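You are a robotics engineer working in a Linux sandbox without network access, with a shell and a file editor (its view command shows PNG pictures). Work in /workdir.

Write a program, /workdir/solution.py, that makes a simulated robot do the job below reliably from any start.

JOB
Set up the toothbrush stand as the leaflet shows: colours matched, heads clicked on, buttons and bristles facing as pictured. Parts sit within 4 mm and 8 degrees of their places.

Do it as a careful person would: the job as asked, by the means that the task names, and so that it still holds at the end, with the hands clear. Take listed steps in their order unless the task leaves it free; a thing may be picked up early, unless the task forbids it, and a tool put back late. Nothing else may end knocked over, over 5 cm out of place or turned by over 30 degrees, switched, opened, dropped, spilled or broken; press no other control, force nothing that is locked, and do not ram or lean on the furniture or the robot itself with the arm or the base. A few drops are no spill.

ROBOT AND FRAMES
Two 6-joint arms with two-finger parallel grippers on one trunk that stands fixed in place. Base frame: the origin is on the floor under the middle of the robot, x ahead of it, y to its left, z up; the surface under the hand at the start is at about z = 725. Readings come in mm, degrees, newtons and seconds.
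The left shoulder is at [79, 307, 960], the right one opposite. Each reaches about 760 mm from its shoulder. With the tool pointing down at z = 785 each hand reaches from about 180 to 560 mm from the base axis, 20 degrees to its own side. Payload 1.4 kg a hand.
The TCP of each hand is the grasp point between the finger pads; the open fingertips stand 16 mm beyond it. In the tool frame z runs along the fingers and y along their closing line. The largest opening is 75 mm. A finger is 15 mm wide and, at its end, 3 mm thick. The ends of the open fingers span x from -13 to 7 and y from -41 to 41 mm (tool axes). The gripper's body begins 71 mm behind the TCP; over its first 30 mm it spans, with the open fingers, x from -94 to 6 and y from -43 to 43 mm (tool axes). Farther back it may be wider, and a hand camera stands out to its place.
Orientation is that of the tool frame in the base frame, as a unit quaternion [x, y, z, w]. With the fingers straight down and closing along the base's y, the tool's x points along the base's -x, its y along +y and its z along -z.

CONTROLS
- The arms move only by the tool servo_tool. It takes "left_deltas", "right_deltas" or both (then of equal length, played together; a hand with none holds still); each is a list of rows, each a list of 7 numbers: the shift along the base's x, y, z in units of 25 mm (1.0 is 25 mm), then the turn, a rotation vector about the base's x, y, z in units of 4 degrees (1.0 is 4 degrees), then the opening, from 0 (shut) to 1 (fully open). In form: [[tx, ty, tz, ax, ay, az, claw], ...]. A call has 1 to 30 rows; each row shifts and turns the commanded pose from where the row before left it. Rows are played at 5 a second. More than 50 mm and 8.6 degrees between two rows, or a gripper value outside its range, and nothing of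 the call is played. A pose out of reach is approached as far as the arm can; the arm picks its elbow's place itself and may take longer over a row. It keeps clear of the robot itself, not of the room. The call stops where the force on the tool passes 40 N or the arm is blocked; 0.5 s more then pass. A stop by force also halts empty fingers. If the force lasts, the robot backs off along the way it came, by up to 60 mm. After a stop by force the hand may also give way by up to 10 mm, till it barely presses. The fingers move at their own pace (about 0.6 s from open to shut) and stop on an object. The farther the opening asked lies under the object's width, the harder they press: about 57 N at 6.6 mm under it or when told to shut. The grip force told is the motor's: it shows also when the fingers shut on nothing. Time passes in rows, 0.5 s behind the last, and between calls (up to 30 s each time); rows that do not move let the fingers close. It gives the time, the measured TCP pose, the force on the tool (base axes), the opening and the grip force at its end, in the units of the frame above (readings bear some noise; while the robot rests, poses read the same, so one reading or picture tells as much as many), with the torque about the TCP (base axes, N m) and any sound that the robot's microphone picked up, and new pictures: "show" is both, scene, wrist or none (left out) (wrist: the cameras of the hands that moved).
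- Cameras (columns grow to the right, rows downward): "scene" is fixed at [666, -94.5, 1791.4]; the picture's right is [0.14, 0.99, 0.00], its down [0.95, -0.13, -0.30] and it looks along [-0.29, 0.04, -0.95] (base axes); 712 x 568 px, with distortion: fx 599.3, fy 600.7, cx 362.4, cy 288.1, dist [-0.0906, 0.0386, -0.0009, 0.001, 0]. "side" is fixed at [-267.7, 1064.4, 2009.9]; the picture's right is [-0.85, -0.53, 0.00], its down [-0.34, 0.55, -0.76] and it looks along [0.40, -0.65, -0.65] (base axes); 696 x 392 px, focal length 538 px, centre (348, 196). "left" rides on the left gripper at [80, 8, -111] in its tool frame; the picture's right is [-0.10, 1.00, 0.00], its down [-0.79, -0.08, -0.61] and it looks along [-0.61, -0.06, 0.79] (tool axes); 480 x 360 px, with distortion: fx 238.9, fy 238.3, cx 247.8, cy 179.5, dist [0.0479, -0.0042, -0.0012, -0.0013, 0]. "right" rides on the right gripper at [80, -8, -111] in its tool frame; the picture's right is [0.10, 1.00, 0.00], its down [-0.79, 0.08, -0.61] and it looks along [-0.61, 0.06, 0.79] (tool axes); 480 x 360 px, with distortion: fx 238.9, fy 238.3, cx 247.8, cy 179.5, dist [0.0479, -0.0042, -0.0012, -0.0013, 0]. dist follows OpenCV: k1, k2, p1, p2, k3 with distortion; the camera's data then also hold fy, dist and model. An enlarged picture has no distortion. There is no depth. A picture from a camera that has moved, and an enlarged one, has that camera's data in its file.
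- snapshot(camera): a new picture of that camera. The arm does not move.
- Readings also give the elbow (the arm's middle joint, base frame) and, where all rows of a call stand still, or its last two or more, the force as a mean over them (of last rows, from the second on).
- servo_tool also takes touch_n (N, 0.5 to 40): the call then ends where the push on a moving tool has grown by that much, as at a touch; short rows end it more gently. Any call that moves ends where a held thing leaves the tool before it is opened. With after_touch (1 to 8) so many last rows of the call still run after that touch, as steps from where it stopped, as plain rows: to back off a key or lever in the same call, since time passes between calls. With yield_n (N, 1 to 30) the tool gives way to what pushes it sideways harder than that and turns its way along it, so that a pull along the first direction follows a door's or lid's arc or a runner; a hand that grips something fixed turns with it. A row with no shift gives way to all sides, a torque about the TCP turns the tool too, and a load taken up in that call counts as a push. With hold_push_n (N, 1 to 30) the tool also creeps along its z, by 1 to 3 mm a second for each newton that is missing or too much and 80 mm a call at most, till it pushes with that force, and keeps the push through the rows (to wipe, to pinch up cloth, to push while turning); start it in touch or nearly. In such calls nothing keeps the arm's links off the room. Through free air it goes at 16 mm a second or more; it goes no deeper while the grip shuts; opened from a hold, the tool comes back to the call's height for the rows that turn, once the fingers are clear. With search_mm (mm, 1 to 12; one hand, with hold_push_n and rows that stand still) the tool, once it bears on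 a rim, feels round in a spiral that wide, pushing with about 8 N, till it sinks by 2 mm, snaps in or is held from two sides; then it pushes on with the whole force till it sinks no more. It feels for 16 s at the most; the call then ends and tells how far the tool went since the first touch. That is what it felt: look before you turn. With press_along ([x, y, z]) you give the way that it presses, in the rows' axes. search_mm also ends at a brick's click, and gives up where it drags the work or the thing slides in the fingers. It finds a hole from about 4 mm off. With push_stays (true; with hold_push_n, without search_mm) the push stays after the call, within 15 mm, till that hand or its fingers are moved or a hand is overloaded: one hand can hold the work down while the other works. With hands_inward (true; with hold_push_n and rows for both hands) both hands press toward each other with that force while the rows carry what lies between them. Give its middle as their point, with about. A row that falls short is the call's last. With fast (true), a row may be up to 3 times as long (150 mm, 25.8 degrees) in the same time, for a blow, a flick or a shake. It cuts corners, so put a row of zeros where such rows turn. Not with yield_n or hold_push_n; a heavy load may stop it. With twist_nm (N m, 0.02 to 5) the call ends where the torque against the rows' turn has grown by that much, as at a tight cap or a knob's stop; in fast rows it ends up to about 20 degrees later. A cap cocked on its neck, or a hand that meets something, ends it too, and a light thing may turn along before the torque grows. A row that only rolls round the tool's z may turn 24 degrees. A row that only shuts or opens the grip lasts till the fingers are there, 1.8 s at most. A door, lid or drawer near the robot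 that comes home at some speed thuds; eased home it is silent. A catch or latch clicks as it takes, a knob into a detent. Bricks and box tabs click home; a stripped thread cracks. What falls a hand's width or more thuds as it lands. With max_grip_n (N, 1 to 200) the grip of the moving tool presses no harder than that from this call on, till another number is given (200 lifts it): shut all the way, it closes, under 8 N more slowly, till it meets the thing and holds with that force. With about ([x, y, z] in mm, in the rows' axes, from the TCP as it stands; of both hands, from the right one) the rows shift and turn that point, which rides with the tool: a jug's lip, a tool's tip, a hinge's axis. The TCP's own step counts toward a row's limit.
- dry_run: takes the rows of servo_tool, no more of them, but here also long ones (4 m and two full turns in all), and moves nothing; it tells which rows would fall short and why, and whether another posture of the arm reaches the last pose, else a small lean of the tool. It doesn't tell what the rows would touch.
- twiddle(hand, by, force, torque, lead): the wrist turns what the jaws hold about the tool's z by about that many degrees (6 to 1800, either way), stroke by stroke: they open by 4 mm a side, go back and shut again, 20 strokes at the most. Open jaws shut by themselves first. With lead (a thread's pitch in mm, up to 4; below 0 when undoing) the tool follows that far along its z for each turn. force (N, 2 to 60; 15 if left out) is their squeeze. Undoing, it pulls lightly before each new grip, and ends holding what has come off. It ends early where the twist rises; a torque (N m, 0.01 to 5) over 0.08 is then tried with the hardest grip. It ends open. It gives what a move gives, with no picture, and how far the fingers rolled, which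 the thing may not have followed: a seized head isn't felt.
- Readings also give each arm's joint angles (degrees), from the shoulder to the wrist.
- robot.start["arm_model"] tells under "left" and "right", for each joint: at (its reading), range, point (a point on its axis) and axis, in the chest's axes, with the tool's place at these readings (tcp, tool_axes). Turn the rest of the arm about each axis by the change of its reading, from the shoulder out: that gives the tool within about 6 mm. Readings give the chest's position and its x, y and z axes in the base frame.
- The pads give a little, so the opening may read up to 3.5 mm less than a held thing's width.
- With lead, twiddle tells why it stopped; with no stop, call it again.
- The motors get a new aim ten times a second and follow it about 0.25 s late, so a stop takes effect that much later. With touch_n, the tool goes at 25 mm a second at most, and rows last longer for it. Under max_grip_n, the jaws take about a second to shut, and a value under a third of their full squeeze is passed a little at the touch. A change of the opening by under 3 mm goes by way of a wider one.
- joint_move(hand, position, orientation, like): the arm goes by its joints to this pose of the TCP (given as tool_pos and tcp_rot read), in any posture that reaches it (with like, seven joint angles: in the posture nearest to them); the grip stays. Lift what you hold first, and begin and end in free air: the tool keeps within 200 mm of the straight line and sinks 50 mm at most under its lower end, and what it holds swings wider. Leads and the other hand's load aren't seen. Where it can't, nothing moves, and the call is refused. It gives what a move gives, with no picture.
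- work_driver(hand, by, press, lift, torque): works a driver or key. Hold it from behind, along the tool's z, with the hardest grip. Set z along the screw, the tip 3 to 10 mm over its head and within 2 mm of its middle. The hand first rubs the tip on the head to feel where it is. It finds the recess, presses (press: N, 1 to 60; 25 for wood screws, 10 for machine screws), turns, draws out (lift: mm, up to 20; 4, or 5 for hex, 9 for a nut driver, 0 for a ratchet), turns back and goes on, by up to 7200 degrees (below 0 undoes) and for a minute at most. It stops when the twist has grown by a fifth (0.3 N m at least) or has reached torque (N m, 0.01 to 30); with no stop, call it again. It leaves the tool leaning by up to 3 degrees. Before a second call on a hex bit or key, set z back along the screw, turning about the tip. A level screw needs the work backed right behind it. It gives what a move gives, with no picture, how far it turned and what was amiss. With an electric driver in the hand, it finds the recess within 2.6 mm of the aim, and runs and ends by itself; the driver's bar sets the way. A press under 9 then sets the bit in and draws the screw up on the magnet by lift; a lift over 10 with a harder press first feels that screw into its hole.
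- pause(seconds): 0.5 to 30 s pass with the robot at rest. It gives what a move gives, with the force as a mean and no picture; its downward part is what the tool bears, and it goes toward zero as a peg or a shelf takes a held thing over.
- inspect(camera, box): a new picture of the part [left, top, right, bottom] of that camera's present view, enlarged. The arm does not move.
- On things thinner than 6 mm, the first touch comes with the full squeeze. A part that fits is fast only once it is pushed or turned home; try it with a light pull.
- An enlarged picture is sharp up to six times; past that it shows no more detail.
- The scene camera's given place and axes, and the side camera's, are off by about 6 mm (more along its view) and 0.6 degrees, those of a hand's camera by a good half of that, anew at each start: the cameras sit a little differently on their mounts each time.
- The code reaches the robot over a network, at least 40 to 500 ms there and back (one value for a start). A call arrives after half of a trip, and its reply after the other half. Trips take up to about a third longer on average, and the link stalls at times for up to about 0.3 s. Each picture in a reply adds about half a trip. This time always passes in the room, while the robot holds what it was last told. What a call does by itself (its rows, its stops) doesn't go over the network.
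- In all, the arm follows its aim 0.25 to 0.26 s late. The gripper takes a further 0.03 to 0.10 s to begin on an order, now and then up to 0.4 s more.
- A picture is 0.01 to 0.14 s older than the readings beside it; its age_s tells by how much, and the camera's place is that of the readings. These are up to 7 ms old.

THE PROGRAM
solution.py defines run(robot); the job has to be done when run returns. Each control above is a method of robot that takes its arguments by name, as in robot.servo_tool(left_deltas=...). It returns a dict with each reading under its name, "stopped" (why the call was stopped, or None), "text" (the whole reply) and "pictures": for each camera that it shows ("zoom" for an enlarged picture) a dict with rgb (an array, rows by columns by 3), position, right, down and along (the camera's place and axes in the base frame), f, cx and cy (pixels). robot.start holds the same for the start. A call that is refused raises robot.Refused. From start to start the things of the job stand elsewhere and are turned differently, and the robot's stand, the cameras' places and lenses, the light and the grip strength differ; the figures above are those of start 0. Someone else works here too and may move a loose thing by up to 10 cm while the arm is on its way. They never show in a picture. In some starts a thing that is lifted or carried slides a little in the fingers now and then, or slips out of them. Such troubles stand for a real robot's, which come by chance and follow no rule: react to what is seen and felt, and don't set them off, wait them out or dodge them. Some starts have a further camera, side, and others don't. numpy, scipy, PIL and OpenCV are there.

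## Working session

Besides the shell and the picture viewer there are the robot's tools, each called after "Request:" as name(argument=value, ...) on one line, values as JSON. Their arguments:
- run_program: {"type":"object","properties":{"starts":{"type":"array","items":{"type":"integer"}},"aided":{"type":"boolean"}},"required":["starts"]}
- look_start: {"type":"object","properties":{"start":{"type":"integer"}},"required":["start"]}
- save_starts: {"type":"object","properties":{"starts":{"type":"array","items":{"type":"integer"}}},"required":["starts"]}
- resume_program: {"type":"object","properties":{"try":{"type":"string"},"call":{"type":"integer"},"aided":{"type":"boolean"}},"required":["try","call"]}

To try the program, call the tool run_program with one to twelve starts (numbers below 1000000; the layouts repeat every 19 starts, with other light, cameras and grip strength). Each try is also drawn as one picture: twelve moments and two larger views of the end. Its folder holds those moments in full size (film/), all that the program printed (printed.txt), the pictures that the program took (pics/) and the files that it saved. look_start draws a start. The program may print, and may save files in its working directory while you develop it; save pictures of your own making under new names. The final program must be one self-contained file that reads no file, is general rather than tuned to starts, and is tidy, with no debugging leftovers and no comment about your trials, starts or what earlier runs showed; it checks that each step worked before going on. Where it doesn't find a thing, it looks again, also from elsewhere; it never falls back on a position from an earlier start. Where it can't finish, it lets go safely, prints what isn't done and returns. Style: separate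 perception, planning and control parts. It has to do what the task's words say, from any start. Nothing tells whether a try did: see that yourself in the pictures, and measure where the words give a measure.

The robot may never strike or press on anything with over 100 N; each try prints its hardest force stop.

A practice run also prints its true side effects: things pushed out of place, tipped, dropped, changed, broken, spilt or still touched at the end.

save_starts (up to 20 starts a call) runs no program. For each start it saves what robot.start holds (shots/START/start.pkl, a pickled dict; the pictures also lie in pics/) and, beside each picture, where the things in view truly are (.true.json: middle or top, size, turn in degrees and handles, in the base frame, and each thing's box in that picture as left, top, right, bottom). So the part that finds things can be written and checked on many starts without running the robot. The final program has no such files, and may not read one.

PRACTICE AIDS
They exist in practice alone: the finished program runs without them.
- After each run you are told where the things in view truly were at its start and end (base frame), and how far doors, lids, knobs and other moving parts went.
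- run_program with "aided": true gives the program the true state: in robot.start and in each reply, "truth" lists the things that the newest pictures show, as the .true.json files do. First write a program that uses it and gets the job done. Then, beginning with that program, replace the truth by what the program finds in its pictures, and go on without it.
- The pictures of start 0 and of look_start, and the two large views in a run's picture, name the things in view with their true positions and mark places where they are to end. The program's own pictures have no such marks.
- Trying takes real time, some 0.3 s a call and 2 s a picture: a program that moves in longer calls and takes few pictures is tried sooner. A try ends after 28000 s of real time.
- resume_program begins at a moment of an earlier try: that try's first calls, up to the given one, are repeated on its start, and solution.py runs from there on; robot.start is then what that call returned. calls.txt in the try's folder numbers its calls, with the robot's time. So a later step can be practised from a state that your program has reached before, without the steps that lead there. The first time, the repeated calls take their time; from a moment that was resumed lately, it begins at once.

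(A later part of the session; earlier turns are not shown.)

```bash
cd /workdir; cat src/64_stand.py src/70_driver.py src/90_job.py
```

```text
# =====================================================================
# Planning, part 3: where the stand should be for the hands to reach its
# seats, and how it is slid there. Table poses are (x, y, yaw).
# =====================================================================

DRAG, HOPELESS = 4.0, 25.0                  # the costs of one slide, and of a part that can't be fitted
STAND_RIM = np.array([(x, y, 0) for x in np.linspace(-152.5, 152.5, 21) for y in np.linspace(-40, 40, 7)
                      if abs(x) > 152 or abs(y) > 39])


def on_table(places):
    return shift(places[..., 0], places[..., 1], TABLE_Z) @ turn('z', places[..., 2])


def table_pose(pose):
    return np.r_[pose[:2, 3], yaw_of(pose)]


def sweep(a, b, count):
    """Poses from table pose a to b, turning the shorter way."""
    change = b - a
    change[..., 2] = wrap(change[..., 2])
    return on_table(a + np.linspace(0, 1, count)[:, None] * change[..., None, :])


def job_costs(scene, seats, open_parts, poses):
    """For each pose of the stand, about what it costs to fit the open parts."""
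    stand, total = scene.things['stand'], np.zeros(len(poses))
    fitted = {stand: np.eye(4)}
    few = np.s_[1::2, np.isin(TILTS, (0, 20, 30, 40, 50, 60))]
    for thing, seat in seats.items():
        local = fitted[seat.base] @ seat.local
        if thing in open_parts and thing.known:
            transfer = Transfer(scene, thing, seat)
            tools, own = (local @ transfer.grasps[few]).reshape(-1, 4, 4), transfer.own[few].ravel()
            around = cloud_of([(solid, pose) for each, pose in fitted.items() for solid in each.solids])
            own = own + crowding(hand_gaps(around, tools, GRIPS[thing.kind][1]))
            alive, sources, options = np.isfinite(own), transfer.sources(), []
            easiest = min(HOPELESS / 2, *(costs.min() for costs in sources.values()))
            for name, source in sources.items():
                source = (source.min(0) + np.zeros(source.shape) if thing.round else source)[few].ravel()[alive]
                lifted = shift(z=seat.depth + 8) @ poses[:, None] @ tools[alive]
                target = own[alive] + strain(scene.hands[name].joints_for(lifted))
                options.append((target + np.minimum(source, easiest + RELAY + 0.6)).min(1, initial=HOPELESS))
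            total += np.min(options, axis=0)
        fitted[thing] = local
    return total


class Slides:
    """A roadmap of stand poses, joined by straight slides over the table."""

    def __init__(self, scene, seats, open_parts):
        self.scene, self.stand = scene, scene.things['stand']
        others = [thing for thing in scene.known() if not thing.rides_on(self.stand)]
        self.loose = [thing for thing in others if thing.kind in GRIPS and thing.parent is None
                      and thing.kind != 'handle' and not thing.lying]
        grid = np.stack(np.meshgrid(PLAN_X, PLAN_Y, indexing='ij'), -1)
        self.maps = []
        for group in [[thing for thing in others if thing not in self.loose]] + [[thing] for thing in self.loose]:
            points = cloud_of([item for thing in group for item in thing.placed()])
            self.maps.append(KDTree(points[:, :2]).query(grid, distance_upper_bound=60)[0].clip(0, 60))
        self.maps[0] = np.minimum(self.maps[0], scene.inland(grid))
        self.maps = np.stack(self.maps, -1).astype(np.float32)

        here, random = table_pose(self.stand.pose), np.random.default_rng(0)
        places = np.vstack([random.normal(here, (70, 70, 35), (1500, 3)),
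                            random.uniform((260, -250, -180), (620, 250, 180), (3000, 3))])
        places = places[self._room(on_table(places))[:, 0] > 18]
        self.places = np.vstack([here, random.permutation(places)[:300]])
        self.jobs = job_costs(scene, seats, open_parts, on_table(self.places))
        self.jobs += 2 * np.square(np.maximum(1 - self._room(on_table(self.places))[:, 0] / 45, 0))

    def _room(self, poses):
        """How far the stand at these poses is from the fixed things and from each loose part."""
        cells = ((apply(poses, STAND_RIM)[..., :2] - (PLAN_X[0], PLAN_Y[0])) / 5).round().astype(int)
        cells = cells.clip(0, np.array(self.maps.shape[:2]) - 1)
        return self.maps[cells[..., 0], cells[..., 1]].min(-2)

    def _blocked(self, start, goals):
        """For slides from one place to others: whether the fixed things, and each loose part, are in the way."""
        room = self._room(sweep(self.places[start], self.places[goals], 21))
        return room.min(-2) < np.minimum(room[..., 0, :] - 2, 15).clip(1, None)

    def grasp(self, start, goal, *gone):
        """Cost, hand and the tool's pose in the stand's frame for one slide; the given parts will be gone."""
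        poses = sweep(self.places[start], self.places[goal], 9)
        sockets = np.array([x for colour, x in SOCKET_X.items()])
        tools = (shift(sockets)[:, None, None, None] @ grasps('stand')[:, (TILTS >= 0) & (TILTS <= 60)]).reshape(-1, 4, 4)
        own = np.square(tools[:, 0, 3] / 150) + 0.5 * np.square((np.arccos(-tools[:, 2, 2]) / DEG - 15) / 28)
        own += 0.3 * crowding(hand_gaps(cloud_of([
            (solid, inverse(self.stand.pose) @ pose) for thing in self.scene.known() if thing.rides_on(self.stand)
            for solid, pose in thing.placed()]), tools, GRIPS['stand'][1]))
        options = []
        for name, hand in self.scene.hands.items():
            space = Space(self.scene, name, self.stand, self.scene.hands[OTHER[name]], *gone)
            joints = hand.joints_for(poses[:, None] @ tools)
            costs = own + strain(joints).max(0) + np.where(np.abs(np.diff(joints, axis=0)).max((0, 2)) < 60, 0, np.inf)
            costs[np.argsort(costs)[60:]] = np.inf
            for pose in poses[::2]:
                costs = np.maximum(costs, space.costs(pose @ tools, GRIPS['stand'][1], LIFT, np.where(
                    np.isfinite(costs), own, np.inf)))
            options.append((costs.min(), name, tools[costs.argmin()]))
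        return cheapest(options)

    def best(self):
        """The slides worth making, each as its start, its goal and the parts that must be put aside first."""
        every = np.arange(len(self.places))
        if self.jobs[0] < self.jobs.min() + DRAG:
            return []
        blocked = np.ones((len(every), len(every), self.maps.shape[-1]), bool)
        blocked[0] = self._blocked(0, every)
        goals = np.argsort(self.jobs)[:40]
        for start in every[1:]:
            blocked[start, goals] = self._blocked(start, goals)
        change = self.places[:, None] - self.places
        edges = DRAG + norm(change[..., :2]) / 500 + np.square(wrap(change[..., 2]) / 120)
        edges = np.where(blocked[..., 0], np.inf, edges + RELAY * blocked[..., 1:].sum(-1))
        checked = set()
        for _ in range(40):
            costs, before = dijkstra(np.where(np.isfinite(edges), edges, 0), indices=0, return_predecessors=True)
            path = [int((costs + self.jobs).argmin())]
            while path[0]:
                path.insert(0, int(before[path[0]]))
            slides = [(a, b, [thing for thing, hit in zip(self.loose, blocked[a, b, 1:]) if hit])
                      for a, b in zip(path, path[1:])]
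            fresh = [slide for slide in slides if slide[:2] not in checked]
            if not fresh:
                return slides
            for a, b, gone in fresh:
                checked.add((a, b))
                edges[a, b] += max(self.grasp(a, b, *gone)[0] - 1.5, 0)
        return slides

    def swept(self, slides):
        return np.vstack([apply(sweep(self.places[a], self.places[b], 21), STAND_RIM).reshape(-1, 3)
                          for a, b, _ in slides])


# =====================================================================
# Control, part 1: the driver turns postures and true tool poses into rows,
# and hands every reply to the scene.
# =====================================================================

STIFFNESS = np.array([80, 80, 80, 10, 10, 10]) * 1000.0     # of the joints, N mm per radian
FRICTION = np.array([0.06, 0.33, 0.14, 0.14, 0.1, 0.1])     # degrees by which each joint trails its aim


class Trouble(Exception):
    """A step did not go as planned."""


class Driver:
    def __init__(self, robot, scene):
        self.robot, self.scene, self.reply, self.heard = robot, scene, robot.start, ''
        self.aim = {name: hand.reading for name, hand in scene.hands.items()}
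        self.goal = {name: hand.joints for name, hand in scene.hands.items()}
        self.claw = {name: hand.opening for name, hand in scene.hands.items()}
        self.heading = {name: np.zeros(6) for name in HANDS}        # which way each joint last went
        self.sag = {name: np.zeros((2, 3)) for name in HANDS}       # shift and turn that the aim must be ahead

    def _call(self, control, **arguments):
        try:
            return getattr(self.robot, control)(**arguments)
        except self.robot.Refused as refusal:
            for name in HANDS:
                self._forget_aim(name)
            raise Trouble(f'{control} was refused ({refusal})') from refusal

    def _forget_aim(self, name):
        self.aim[name], self.goal[name] = self.scene.hands[name].reading, self.scene.hands[name].joints

    def _command(self, name, joints, force):
        """The aim that brings the motors to these angles and pushes with a force (N, base axes) at the TCP."""
        self.heading[name] = (self.heading[name] + (joints - self.goal[name]) / 0.15).clip(-1, 1)
        self.goal[name] = joints
        torques = arm_jacobian(name, joints)[:3].T @ (arm_frames(name, joints)[-1][:3, :3].T @ force)
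        ahead = self.heading[name] * FRICTION + torques / STIFFNESS / DEG
        return moved(arm_frames(name, joints + ahead)[-1], *self.sag[name])

    def _rows(self, name, postures, pace, force):
        rows, claw = [], float(np.clip(self.claw[name] / OPEN, 0, 1))
        for joints in postures:
            aim = self._command(name, joints, force)
            offset, rotation = gap_between(self.aim[name], aim)
            count = int(max(norm(offset) / pace, norm(rotation) / np.clip(pace / 4, 2, 8)) + 0.999) or 1
            rows += [[*map(float, offset / count / 25), *map(float, rotation / count / 4), claw]] * count
            self.aim[name] = aim
        return rows + [[0.0] * 6 + [claw]]

    def play(self, paths, pace=45.0, force=np.zeros(3), free=True, **options):
        """Takes one hand or both through postures, at most pace mm a row. In free air the sag is learnt."""
        rows = {name: self._rows(name, postures, pace, force) for name, postures in paths.items()}
        length, short = max(map(len, rows.values())), False
        rows = {name: part + part[-1:] * (length - len(part)) for name, part in rows.items()}
        for first in range(0, length, 30):
            deltas = {f'{name}_deltas': part[first:first + 30] for name, part in rows.items()}
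            self.reply = self._call('servo_tool', **deltas, **options)
            self.scene.read(self.reply)
            self.heard += ' '.join(line for line in self.reply['text'].split('\n') if 'heard' in line)
            if self.reply['stopped'] or 'measured one' in self.reply['text'] or 'out of reach' in self.reply['text']:
                short = True
                break
        for name in paths:
            hand = self.scene.hands[name]
            if short:
                self._forget_aim(name)
            elif free:
                miss = np.array(gap_between(hand.reading, arm_frames(name, self.goal[name])[-1]))
                self.sag[name] = (self.sag[name] + miss * (0.9 if norm(miss[0]) > 3 else 0.55)).clip(-20, 20)
        if self.reply['stopped'] or (short and first + 30 < length):
            raise Trouble(self.reply['stopped'] or 'the arm fell short of its way')

    def move(self, name, poses, pace, **options):
        """Takes the tool through true poses."""
        postures = self.scene.hands[name].joints_for(np.array(poses))
        if np.isnan(postures).any():
            raise Trouble(f'a pose is out of the {name} arm\'s reach')
        self.play({name: postures}, pace, **options)

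    def grip(self, name, opening):
        self.claw[name] = opening
        self.play({name: []}, free=False)
        return self.scene.hands[name].opening

    def look(self, camera):
        self.scene.see(camera, self._call('snapshot', camera=camera)['pictures'][camera])

    def look_closely(self, camera, points, search=False):
        """An enlarged picture of these points, if the camera has them in view."""
        lens = self.scene.lenses[camera]
        seen = apply(inverse(self.scene.cameras[camera].pose), points)
        if seen[:, 2].max() < 20:
            return
        size = np.array(lens['rgb'].shape[1::-1])
        pixels = ((lens['cx'], lens['cy']) + lens['f'] * seen[:, :2] / seen[:, 2:].clip(20, None)).clip(0, size)
        if np.ptp(pixels, axis=0).min() < 2:
            return
        half = size * np.clip((np.ptp(pixels, axis=0) / size).max() / 2 + 0.03, 1 / 12, 0.4)
        middle = ((pixels.min(0) + pixels.max(0)) / 2).clip(half, size - half)
        reply = self._call('inspect', camera=camera, box=[int(v) for v in (*(middle - half), *(middle + half))])
        self.scene.see(camera, reply['pictures']['zoom'], enlarged=True, search=search)


# =====================================================================
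# The job: the leaflet's steps in their order, each checked by sight.
# =====================================================================


class Job:
    def __init__(self, robot):
        self.worker = Worker(robot)
        self.scene, self.things = self.worker.scene, self.worker.scene.things
        self.seats = {thing: seat for step in leaflet_steps(self.things) for thing, seat in step.items()}
        self.given_up, self.shaken, self.moves = set(), False, 0

    # ----- what is done -----

    def in_seat(self, thing):
        """Whether the part is in or on its seat, whichever way it faces."""
        seat = self.seats[thing]
        if thing.lost or seat.base.lost or isinstance(thing.parent, Hand):
            return False
        error = inverse(seat.pose) @ thing.pose
        return norm(error[:2, 3]) < 3.5 and abs(error[2, 3]) < (12 if thing.kind == 'head' else 3.5) and lean_of(error) < 7

    def seated(self, thing):
        if not self.in_seat(thing) or (thing.kind == 'head' and thing not in self.worker.clicked):
            return False
        return thing.round or (thing.faced and abs(yaw_of(inverse(self.seats[thing].pose) @ thing.pose)) < YAW_LIMIT)

    def open_parts(self):
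        return [thing for thing in self.seats if not self.seated(thing)]

    # ----- looking -----

    def find(self, thing):
        """Looks again, from ever other sides, until it is known where the thing is and whether it stands."""
        worker, tried = self.worker, [np.array([1.0, 0, 0])]

        def look_there():
            known = np.transpose(tried + [clue.side(thing.pose) for clue in thing.clues])
            points = apply(thing.pose, np.array([solid.centre for solid in thing.solids]))
            way = worker.look_at(thing, points, (200, 400), lambda ways: 10 * (
                np.maximum((ways @ known).max(1) - 0.7, 0) + np.maximum(0.55 - ways[:, 2], 0)))
            tried.extend([] if way is None else [way])

        def look_over():
            self.scene.belief.hang(thing, None)
            worker.look_over_table(thing)

        def confirm():
            count = self.scene.count
            worker.driver.look_closely('scene', thing.surroundings(), search=True)
            for _ in range(3):
                if thing.glimpsed and not thing.lost:
                    count = self.scene.count
                    look_there()
            if thing.glimpsed:
                thing.question(count)
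                thing.refuted += [thing.pose] if thing.lost else []

        looks = [look_over, worker.look_around]
        if thing.seen:
            looks = [look_there] * (thing.known + (thing.parent is not None)) + looks + [look_there, look_over, look_there]
        for look in looks:
            if thing.lost:
                look()
            if thing.glimpsed and not thing.lost:
                confirm()
                thing.glimpsed = False
        thing.clues, thing.refuted = [], []
        if thing.lost:
            thing.known = False
            raise Trouble(f'the {thing.name} is not to be found')

    def find_front(self, thing):
        """Looks at a standing part from its sides until its button or bristles show."""
        tried = [np.array([1.0, 0, 0])]
        for _ in range(4):
            if not thing.faced and not thing.lost:
                way = self.worker.look_at(thing, apply(thing.pose, thing.solids[-1].centre[None] * UP), (150, 320),
                                          lambda ways: 3 * (ways @ np.transpose(tried)).max(1) + 2 * ways[:, 2] ** 2)
                tried.extend([] if way is None else [way])

    def check_front(self, thing):
        """Makes sure which way a part in its seat faces."""
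        for attempt in range(4):
            self.find_front(thing)
            if not thing.faced or self.scene.belief.doubt(thing, self.things['stand'])[5, 5] < (YAW_DOUBT * DEG) ** 2:
                return
            self.worker.look_at_front(thing, attempt)

    # ----- acting -----

    def carry(self, thing, seat, keep_clear=np.zeros((0, 3))):
        """One move of a part: into its seat, or to a spot on the table."""
        if not isinstance(thing.parent, Hand):
            if thing.lying:
                self.scene.settle(thing)
            transfer = Transfer(self.scene, thing, seat, keep_clear)
            cost, *taking = transfer.taking()
            if np.isfinite(cost):
                self.worker.take(thing, *taking)
            elif thing.kind == 'ring' and np.isfinite((drawing := transfer.drawing())[0]):
                return self.worker.draw_in(thing, *drawing[1:])
            elif seat and (neighbour := transfer.neighbour()):
                return self.carry(neighbour, None, apply(shift(*thing.pose[:3, 3]), 90 * CORNERS))
            else:
                raise Trouble(f'the hands can\'t bring the {thing.name} to its place')
        transfer = Transfer(self.scene, thing, seat, keep_clear)
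        cost, place = transfer.setting()
        if not np.isfinite(cost):
            cost, place = transfer.laying() if thing.lying else Transfer(self.scene, thing, None, keep_clear).setting()
        if not np.isfinite(cost):
            raise Trouble(f'no place for the {thing.name}')
        self.worker.put(thing, place)

    def advance(self, thing):
        """Looks at how things stand and makes the next move for this part; False once none is needed."""
        seat = self.seats[thing]
        for each in (self.things['stand'], seat.base, *self.scene.known(), thing):
            if (each.lost or each.glimpsed) and not isinstance(each.parent, Hand):
                self.find(each)
        if self.in_seat(thing):
            if thing.parent is not seat.base:
                self.scene.belief.hang(thing, seat.base)
            if not thing.round:
                self.check_front(thing)
            if self.seated(thing):
                return False
            cost, *twisting = Transfer(self.scene, thing, seat).twisting()
            if not np.isfinite(cost) or not thing.faced:
                raise Trouble(f'the {thing.name} can\'t be turned to face the right way')
            self.worker.twist(thing, seat, *twisting)
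        else:
            if not isinstance(thing.parent, Hand) and not thing.lying:
                self.find_front(thing)
            self.carry(thing, seat)
        self.worker.driver.look('scene')
        self.moves += 1
        return True

    def persist(self, act):
        """Acts until the act asks for no further turn; after trouble it begins again from what is seen then."""
        troubles = []
        for _ in range(16):
            try:
                if self.shaken:
                    self.worker.recover()
                    self.shaken = False
                if not act():
                    return True
            except (Trouble, ValueError) as trouble:
                print(f'Trouble: {trouble}.')
                self.shaken = True
                troubles.append(str(trouble))
                if troubles.count(str(trouble)) > (1 if 'found' in str(trouble) else 3):
                    break
        return False

    def arrange_stand(self):
        """Slides the stand to where the hands reach its seats, if that is worth it."""
        for thing in self.things.values():
            if thing.kind != 'leaflet' and thing.lost:
                self.find(thing)
        self.put_down()
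        for thing in self.scene.known('handle'):
            self.find_front(thing)
        slides = Slides(self.scene, self.seats, self.open_parts())
        path = slides.best()
        for start, goal, in_the_way in path:
            for thing in in_the_way:
                self.carry(thing, None, slides.swept(path))
            cost, name, grasp = slides.grasp(start, goal)
            if not np.isfinite(cost):
                raise Trouble('the stand can\'t be gripped')
            self.worker.slide(name, grasp, slides.places[goal])

    def put_down(self):
        """Sets what the hands still hold on a free spot of the table."""
        for hand in self.worker.hands.values():
            if hand.held:
                self.carry(hand.held, None)

    def free_hands(self):
        if not self.persist(self.put_down):
            self.persist(self.worker.let_go)

    def fit_all(self):
        for thing, seat in self.seats.items():
            ready = seat.base.known and (seat.base not in self.seats or self.in_seat(seat.base))
            if ready and thing not in self.given_up and not self.persist(lambda: self.advance(thing)):
                self.given_up.add(thing)
                self.free_hands()

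    def inspect(self):
        """Doubts all that was fitted, and looks at it anew with the arms aside."""
        self.worker.stand_back()
        for thing in self.seats:
            if self.in_seat(thing):
                self.scene.belief.loosen(thing, spread(0.3, 0.5, 0.3, 3))
        self.worker.driver.look('scene')
        self.worker.driver.look_closely('scene', np.vstack([thing.span() for thing in (self.things['stand'], *self.seats)]))

    def run(self):
        self.persist(self.worker.look_around)
        self.persist(self.arrange_stand)
        self.free_hands()
        self.fit_all()
        for _ in range(3):
            moves = self.moves
            self.persist(self.inspect)
            self.fit_all()
            if self.moves == moves:
                break
        self.persist(self.worker.stand_back)
        left = ', '.join(thing.name for thing in self.open_parts())
        print(f'Not done: {left}.' if left else 'The stand is set up.')


def run(robot):
    Job(robot).run()
```

```bash
cd /workdir; cat src/80_worker.py
```

```text
# =====================================================================
# Control, part 2: the skills. Each checks its result and raises Trouble if
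# it did not work.
# =====================================================================

SIDE = {'left': 1, 'right': -1}
# Places of the left hand as (x, y, z, heading, tilt), above everything on the table; the right one mirrors them.
PARKED, FOLDED = (230, 500, 1030, 45, 20), (230, 120, 1050, -45, 20)
ROUND_VIEWS = [(330, 150, 1010, -25, 5), (300, 380, 1010, 10, 0), (321, 300, 1020, 0, 20)]
# For each kind: the height over its seat where the close fit begins, and how exactly (mm) it is brought there.
FITS = {'handle': (23, 1.0), 'dispenser': (23, 1.0), 'beaker': (5, 1.2), 'ring': (8, 0.7), 'head': (18, 0.6)}
PECKS = [(0, 0), (0, 0), (1.8, 0), (-1.8, 0), (0, 1.8), (0, -1.8), (3.4, 0), (-3.4, 0)]
HOME = {'handle': 2.8, 'dispenser': 2.8, 'beaker': 4.0, 'ring': 2.8, 'head': 2.8}     # lower than this is seated
LOOSE = 4.0                                                     # how much higher a head sits before its click
SEAT_PUSHES, CLICK_PUSHES = (3, 6), (9, 13, 19)                 # N, tried in turn
YAW_LIMIT, YAW_DOUBT = 4.0, 2.3             # degrees by which a front may be off, and to which that must be known


def posture(name, x, y, z, heading, tilt):
    return arm_joints(name, tool_pose((x, SIDE[name] * y, z), SIDE[name] * heading, tilt))[0]


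class Worker:
    def __init__(self, robot):
        self.scene = Scene(robot.start)
        self.driver, self.hands, self.belief = Driver(robot, self.scene), self.scene.hands, self.scene.belief
        self.fixed_cameras = [camera for camera in self.scene.cameras if camera not in HANDS]
        self.clicked = set()
        for camera in ('scene', *HANDS):
            self.scene.see(camera, robot.start['pictures'][camera])

    # ----- getting about -----

    def own_way(self, name, goal):
        hand = self.hands[name]
        return Space(self.scene, name).way(goal, hand.opening if hand.held else max(hand.opening, self.driver.claw[name]))

    def way(self, name, goal):
        """A way to a posture; the other arm is parked if there is none past it."""
        if np.isnan(goal).any():
            raise Trouble(f'a pose is out of the {name} arm\'s reach')
        way = self.own_way(name, goal)
        if way is None and (aside := self.own_way(OTHER[name], posture(OTHER[name], *PARKED))) is not None:
            self.driver.play({OTHER[name]: aside})
            way = self.own_way(name, goal)
        if way is None:
            raise Trouble(f'no free way for the {name} arm')
        return way

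    def park(self, name, place=PARKED):
        if np.abs(self.hands[name].joints - posture(name, *place)).max() > 5:
            self.driver.play({name: self.way(name, posture(name, *place))})

    def stand_back(self):
        """Parks both arms where they hide the least of the table from the scene camera."""
        table = np.array([(x, y, TABLE_Z) for x in range(280, 660, 40) for y in range(-440, 441, 40)])
        camera = self.scene.cameras['scene'].pose
        for name, hand in self.hands.items():
            parked, folded = (self.scene.clear_share('scene', camera, table, hand.placed(posture(name, *place)))
                              for place in (PARKED, FOLDED))
            self.park(name, FOLDED if folded > parked + 0.04 else PARKED)

    def make_room(self, name, pose):
        """Parks the other arm if it is near this hand's work."""
        other, joints = self.hands[OTHER[name]], self.hands[name].joints_for(pose[None])
        alone = Space(self.scene, name, *self.scene.known())
        if norm(other.pose[:3, 3] - pose[:3, 3]) < 220 or not alone.gaps(np.nan_to_num(joints), OPEN)[0] > FAR - 1:
            self.park(other.name)

    def approach(self, name, goal, watched):
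        """Goes to a pose that depends on the watched things, and looks at them once more before it gets there."""
        hand = self.hands[name]
        for _ in range(3):
            pose, count = goal(), self.scene.count
            self.make_room(name, pose)
            way = self.way(name, hand.joints_for(pose))
            far = np.nonzero(norm(hand.frames_at(way)[-1][:, :3, 3] - pose[:3, 3]) > 70)[0]
            halt = far[-1] + 2 if len(far) else 0
            if halt:
                self.driver.play({name: way[:halt]})
                self.check_hold(name)
            self.driver.look(name)
            self.check_seen(watched, count)
            offset, rotation = gap_between(pose, goal())
            if norm(offset) < 14 and norm(rotation) < 6:
                rest = moved(hand.frames_at(way[halt:])[-1], offset)
                return self.driver.move(name, [*rest[:-1], goal()], 30)
            if norm(offset) > 40 or norm(rotation) > 25:
                break
        raise Trouble('the work has moved')

    # ----- looking -----

    def look_around(self):
        """Both hands look over the whole table, and so do the fixed cameras."""
        if self.scene.edges is not None:
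            for name in HANDS:
                self.park(name)
        for name, hand in self.hands.items():
            if not hand.held:
                self.driver.claw[name] = SHUT
        for view in ROUND_VIEWS:
            self.driver.play({name: [posture(name, *view)] for name in HANDS}, 40)
            for name in HANDS:
                self.driver.look(name)
        self.stand_back()
        for camera in self.fixed_cameras:
            self.driver.look(camera)
        if not self.scene.things['leaflet'].known:
            self.scene.find_table()
            self.scene.find_leaflet()

    def look_over_table(self, thing):
        """With the arms aside, the fixed cameras go over the table in enlarged pictures until one shows the thing."""
        self.stand_back()
        self.driver.look('scene')
        tiles = [(x, y, TABLE_Z) for x in (300, 520, 740) for y in np.linspace(-520, 520, 5)]
        corners = np.array([(x, y, 0) for x in (-130, 130) for y in (-160, 160)])
        for middle in [np.r_[thing.pose[:2, 3], TABLE_Z], *sorted(tiles, key=lambda tile: norm(tile - thing.pose[:3, 3]))]:
            for camera in self.fixed_cameras:
                if thing.lost:
                    self.driver.look_closely(camera, middle + corners, search=True)

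    def look_at(self, thing, points, ranges, wish):
        """Brings a free hand's camera to a clear view of points of the thing; gives the direction it looked from."""
        shown = [thing, thing.parent] if thing.kind == 'ring' else [thing]
        options = [(*viewpoint(self.scene, name, points, shown, ranges, wish), name)
                   for name, hand in self.hands.items() if not hand.held]
        _, joints, name = cheapest(options)
        if joints is None:
            return None
        self.driver.claw[name] = OPEN
        self.driver.play({name: self.way(name, joints)})
        self.driver.look(name)
        if thing.seen:
            self.driver.look_closely(name, thing.surroundings() if thing.lost or thing.glimpsed else thing.span(), True)
        return unit(self.scene.cameras[name].pose[:3, 3] - points.mean(0))

    def look_at_front(self, thing, attempt):
        """Looks at a button or bristles from the front, at each attempt from another height."""
        rise = (0.35, 0.15, 0.55, 0.35)[attempt] * (1 if thing.kind == 'handle' else 2)
        best = unit(rise * thing.pose[:3, 2] - thing.pose[:3, 1])
        points = apply(thing.pose, thing.solids[-1].points[::12] * (1, 1.2, 1))
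        self.look_at(thing, points, (150, 300), lambda ways: 10 * (1 - ways @ best) + 10 * np.square(ways @ thing.pose[:3, 0]))

    def second_view(self, name, points, shown):
        """Has the other hand's camera watch the points from across this hand's line of sight."""
        other, cameras, middle = OTHER[name], self.scene.cameras, points.mean(0)
        first = unit((cameras[name].pose[:3, 3] - middle) * (1, 1, 0))
        second = cameras[other].pose[:3, 3] - middle
        share = self.scene.clear_share(other, cameras[other].pose, points, self.scene.solids(*shown))
        if share < 0.6 or norm(second) > 520 or abs(unit(second) @ first) > 0.7:
            joints = viewpoint(self.scene, other, points, shown, (260, 520),
                               lambda ways: 2 * np.square(ways @ first) + np.square(ways[:, 2]))[1]
            way = None if joints is None else Space(self.scene, other).way(joints, OPEN)
            if way is None:
                return []
            self.driver.claw[other] = OPEN
            self.driver.play({other: way})
        self.driver.look(other)
        return [other]

    def check_seen(self, things, since):
        for thing in things:
            if thing.lost and thing.missed > since:
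                raise Trouble(f'the {thing.name} is not where it was')

    def align(self, name, goal, cameras, focus, tolerance, height, tries):
        """Looks closely and corrects until the tool is within the tolerance sideways, and in height."""
        hand = self.hands[name]
        for attempt in range(tries + 1):
            for camera in cameras:
                self.driver.look_closely(camera, focus())
            offset, rotation = gap_between(hand.pose, goal())
            if norm(offset) > 16 or norm(rotation) > 15:
                raise Trouble('the work has shifted')
            if attempt == tries or (norm(offset[:2]) < tolerance and abs(offset[2]) < height and norm(rotation) < 1.5):
                return
            self.driver.move(name, [goal()], 3)

    # ----- taking -----

    def check_hold(self, name):
        hand = self.hands[name]
        if hand.held and hand.opening < GRIPS[hand.held.kind][0] - 8:
            raise Trouble(f'the {hand.held.name} is no longer in the fingers')

    def reach(self, thing, name, goal):
        """Brings the tool to a pose on a thing along its own z, by sight; goal gives it for a distance back."""
        count, focus = self.scene.count, thing.span
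        self.approach(name, lambda: goal(BACK_OFF), [thing])
        try:
            self.driver.look(name)
            self.align(name, lambda: goal(BACK_OFF), [name], focus, 2.5, 5, 2)
            thing.question(count)
            if thing.lost:
                thing.glimpsed = thing.kind in LYING and thing.parent is None
                raise Trouble(f'the {thing.name} is not where it was')
            self.driver.move(name, [goal(BACK_OFF / 2), goal(8)], 8)
            self.align(name, lambda: goal(8), [name], focus, 1.8, 3, 1)
            self.driver.move(name, [goal()], 2.5)
            self.align(name, goal, [name], focus, 1.2, 1.3 if thing.radius < 10 or thing.lying else 2, 2)
            self.check_seen([thing], count)
        except Trouble:
            self.withdraw(name)
            raise

    def grasp(self, thing, name, grasp):
        """Closes the fingers on a thing with the tool at this pose in its frame."""
        hand, (width, opening, *_), planned = self.hands[name], GRIPS[thing.kind], thing.pose
        any_yaw = thing.round or thing.lying or not thing.faced

        def goal(back=0.0):
            return (unturned(thing.pose, planned) if any_yaw else thing.pose) @ grasp @ shift(z=-back)

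        self.driver.claw[name] = opening
        self.reach(thing, name, goal)
        if not -8 < self.driver.grip(name, SHUT) - width < 4:
            self.belief.loosen(thing, thing.slack())
            self.driver.grip(name, opening)
            self.withdraw(name)
            raise Trouble(f'the fingers did not close well on the {thing.name}')
        self.belief.hang(thing, hand)
        self.belief.loosen(thing, thing.slack() / 16 + np.diag(spread(0, 0, 0, 15 * thing.lying) ** 2))
        thing.faced &= not (thing.lying and thing.kind == 'head')       # it rolls as the fingers close
        hand.held = thing

    def take(self, thing, name, grasp):
        self.grasp(thing, name, grasp)
        self.clicked.discard(thing)
        start = self.hands[name].pose
        self.driver.move(name, [moved(start, LIFT * part * UP) for part in (0.3, 0.6, 1)], 6)
        self.check_hold(name)
        self.belief.loosen(thing, thing.slack() / 16)
        self.driver.look_closely(name, thing.span())

    def withdraw(self, name):
        """Draws the fingers back from between things."""
        hand = self.hands[name]
        postures = hand.joints_for(hand.pose @ shift(z=-np.linspace(0, BACK_OFF, 7)[1:]))
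        self.driver.play({name: postures[np.isfinite(strain(postures))]}, 10)

    # ----- setting down -----

    def relax(self, name):
        """Takes all push off the tool."""
        self.driver.play({name: [self.hands[name].joints]}, 8, free=False)

    def release(self, name, place):
        """Lets go of a thing that rests at a place, and looks whether it stays there."""
        hand = self.hands[name]
        thing = hand.held
        self.relax(name)
        self.belief.hang(thing, place.base)
        self.belief.loosen(thing, spread(1.5, 2.5, 2, 4))
        if place.base:
            rest = unturned(place.local, thing.local) @ shift(z=LOOSE * (thing.kind == 'head' and thing not in self.clicked))
            self.belief.pin(thing, place.base, rest, spread(0.4, 0.8, 0.8, 1e3))
        elif not thing.lying:
            self.scene.settle(thing)
        hand.held, thing.glimpsed = None, False
        thing.question(self.scene.count)
        self.driver.grip(name, GRIPS[thing.kind][1])
        self.withdraw(name)
        self.driver.look(name)
        self.driver.look_closely(name, thing.span())

    def put(self, thing, place):
        name, hand = thing.parent.name, thing.parent
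        planned = place.pose @ inverse(thing.local)
        any_yaw = thing.round or not thing.faced or lean_of(place.pose) > 45

        def goal(height, aside=(0, 0, 0)):
            pose = unturned(place.pose, planned @ thing.local) if any_yaw else place.pose
            return moved(pose @ inverse(thing.local), height * (pose[:3, 2] if place.base else UP) + aside)

        self.belief.loosen(thing, thing.slack() / 9)
        self.approach(name, lambda: goal(place.depth + 22), [place.base] if place.base else [])
        self.check_hold(name)
        self.belief.loosen(thing, thing.slack() / 9)
        self.driver.look(name)
        if place.base is None:
            self.align(name, lambda: goal(22), [name], thing.span, 6, 6, 1)
            self.driver.move(name, [goal(8)], 5)
            self.driver.move(name, [goal(-2)], 2, free=False)
        else:
            try:
                self.insert(thing, place, goal)
            except Trouble:
                rise = max((goal(place.depth + 12) - hand.pose)[2, 3], 0)
                self.driver.move(name, [moved(hand.pose, rise * part * UP) for part in (0.3, 0.6, 1)], 6)
                raise
        self.release(name, place)

    def insert(self, thing, place, goal):
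        """Lowers the held thing into its seat. Where it bears on the rim, it is lifted and tried again beside.
        A head that may face the wrong way is left loose, for once clicked on it would turn its handle along."""
        name, (gate, tolerance) = thing.parent.name, FITS[thing.kind]
        hand, count, cameras = self.hands[name], self.scene.count, [name]

        def height():
            return (inverse(place.pose) @ thing.pose)[2, 3]

        def focus():
            reach = thing.radius + 5
            seat = apply(place.pose, np.array([(x, y, -12) for x in (-reach, reach) for y in (-reach, reach)]))
            return np.vstack([thing.span(high=30), seat])

        if thing.kind in FRONTS:
            self.driver.look_closely(name, thing.span())
        if thing.kind in ('ring', 'head', 'beaker'):
            points = np.vstack([apply(place.pose, np.outer((-20, -10, 0, 8, 16), UP)), thing.pose[:3, 3]])
            cameras = self.second_view(name, points, [thing, place.base]) + cameras
        if gate < place.depth - 1:
            self.driver.move(name, [goal(place.depth + 8)], 6)
            self.align(name, lambda: goal(place.depth + 8), cameras, focus, 2 * tolerance, 4, 3)
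        forward, inside = unit(np.cross(hand.pose[:3, 1], UP)), max(gate - 5.5, gate / 2, HOME[thing.kind])
        self.driver.heard = ''
        for along, across in PECKS:
            aside = along * forward + across * np.cross(UP, forward)
            self.driver.move(name, [goal(gate + 6.5, aside)], 5)
            self.align(name, lambda: goal(gate + 6.5, aside), cameras, focus, tolerance, 3, 4)
            self.check_seen([place.base], count)
            self.driver.move(name, [goal(gate, aside), goal(max(gate - 10, -2), aside)], 2.5, free=False)
            if height() > inside:
                self.driver.move(name, [goal(max(gate - 10, 0), aside)], 4, force=-2.5 * UP, free=False)
            self.check_hold(name)
            if height() < inside and thing.kind == 'head' and not self.faces_front(thing):
                return self.driver.move(name, [goal(LOOSE, aside)], 4, force=-SEAT_PUSHES[0] * UP, free=False)
            if height() < inside and self.press_home(thing, lambda height: goal(height, aside), height):
                return
            self.relax(name)
            self.driver.move(name, [moved(hand.pose, (gate + 6.5 - height()) * UP)], 5, free=False)
            self.belief.loosen(thing, thing.slack() / 16)
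        raise Trouble(f'the {thing.name} does not go into its seat')

    def faces_front(self, thing):
        stand = self.scene.things['stand']
        return (thing.faced and abs(yaw_of(inverse(stand.pose) @ thing.pose)) < YAW_LIMIT + 2
                and self.belief.doubt(thing, stand)[5, 5] < (6 * DEG) ** 2)

    def press_home(self, thing, goal, height):
        """Pushes a part that has entered its seat all the way down; a head, until it clicks."""
        name, home = thing.parent.name, HOME[thing.kind]
        if height() > home:
            self.driver.move(name, [goal(0 if thing.kind == 'head' else -2)], 4, free=False)
        for push in CLICK_PUSHES if thing.kind == 'head' else SEAT_PUSHES:
            if 'snap' in self.driver.heard or (thing.kind != 'head' and height() < home):
                break
            with contextlib.suppress(Trouble):
                self.driver.move(name, [goal(0)], 4, force=-push * UP, free=False)
        self.check_hold(name)
        if 'snap' not in self.driver.heard and height() > home:
            return False
        self.clicked.add(thing)
        return True

    # ----- turning, drawing and sliding -----

    def twist(self, thing, seat, name, grasp, angle):
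        """Turns a part in its seat by an angle at most toward its front. A loose head is then clicked on; a fast one
        is pressed down while it turns, so that its handle follows but little."""
        self.grasp(thing, name, grasp)
        try:
            wanted = yaw_of(inverse(thing.pose) @ seat.pose)
            angle = np.clip(wanted, -abs(angle) - 5, abs(angle) + 5)
            poses = thing.pose @ turn('z', np.linspace(0, angle, int(abs(angle) / 5) + 2)) @ inverse(thing.local)
            push = CLICK_PUSHES[1] * (thing.kind == 'head' and thing in self.clicked)
            self.driver.move(name, poses, 4, force=-push * UP, free=False)
            if thing.kind == 'head' and thing not in self.clicked and abs(angle - wanted) < 1:
                self.driver.heard, pose = '', unturned(seat.pose, thing.pose) @ inverse(thing.local)
                self.press_home(thing, lambda height: moved(pose, height * UP), lambda: (inverse(seat.pose) @ thing.pose)[2, 3])
        finally:
            if thing.kind == 'head':
                self.belief.loosen(seat.base, spread(0, 0, 0, 3 + abs(angle) / 10))
            self.release(name, seat)

    def draw_in(self, ring, name, pose, way):
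        """Sets the shut fingertips into a ring and draws it over the table."""
        hand, start = self.hands[name], ring.pose[:3, 3]
        self.driver.claw[name] = SHUT
        self.reach(ring, name, lambda back=0.0: moved(pose, ring.pose[:3, 3] - start + (back + 4) * UP))
        self.belief.hang(ring, hand)
        pressed = moved(hand.pose, -5 * UP)
        try:
            self.driver.move(name, [moved(pressed, part * way) for part in np.linspace(0, 1, 11)], 3, force=-2.5 * UP, free=False)
        finally:
            self.belief.hang(ring, None)
            self.belief.loosen(ring, 4 * ring.slack() + np.diag(spread(0, 8, 3, 0) ** 2))
            self.scene.settle(ring)
            self.driver.move(name, [moved(hand.pose, BACK_OFF * part * UP) for part in (0.3, 0.6, 1)], 6)
        self.driver.look(name)

    def slide(self, name, grasp, goal):
        """Slides the stand over the table to a table pose."""
        stand, hand = self.scene.things['stand'], self.hands[name]
        self.grasp(stand, name, grasp)
        try:
            for _ in range(2):
                poses = sweep(table_pose(stand.pose), goal, 13)
                self.driver.move(name, poses[1:] @ inverse(poses[0]) @ hand.pose, 12, free=False)
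                self.belief.loosen(stand, stand.slack() / 4)
                self.driver.look(name)
                miss = goal - table_pose(stand.pose)
                if norm(miss[:2]) < 12 and abs(wrap(miss[2])) < 5:
                    break
        finally:
            self.release(name, Place(None, stand.pose))

    def let_go(self):
        """The last resort: lowers what the hands hold until it rests on something, and opens."""
        for name, hand in self.hands.items():
            if hand.held:
                drop = np.linspace(0, hand.held.span()[:, 2].min() - TABLE_Z, 12)
                postures = hand.joints_for(moved(hand.pose, -np.outer(drop, UP)))
                with contextlib.suppress(Trouble):
                    self.driver.play({name: postures[np.isfinite(strain(postures, GRACE))]}, 5, free=False, touch_n=8)
                self.release(name, Place(None, hand.held.pose))

    def recover(self):
        """After trouble: notes what is no longer in the fingers, and looks at how things stand."""
        for name, hand in self.hands.items():
            if hand.held and self.driver.grip(name, SHUT) < GRIPS[hand.held.kind][0] - 8:
                self.belief.reset(hand.held, None, shift(*hand.pose[:2, 3], TABLE_Z), np.zeros(6))
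                hand.held.known, hand.held = False, None
        self.driver.look('scene')
```

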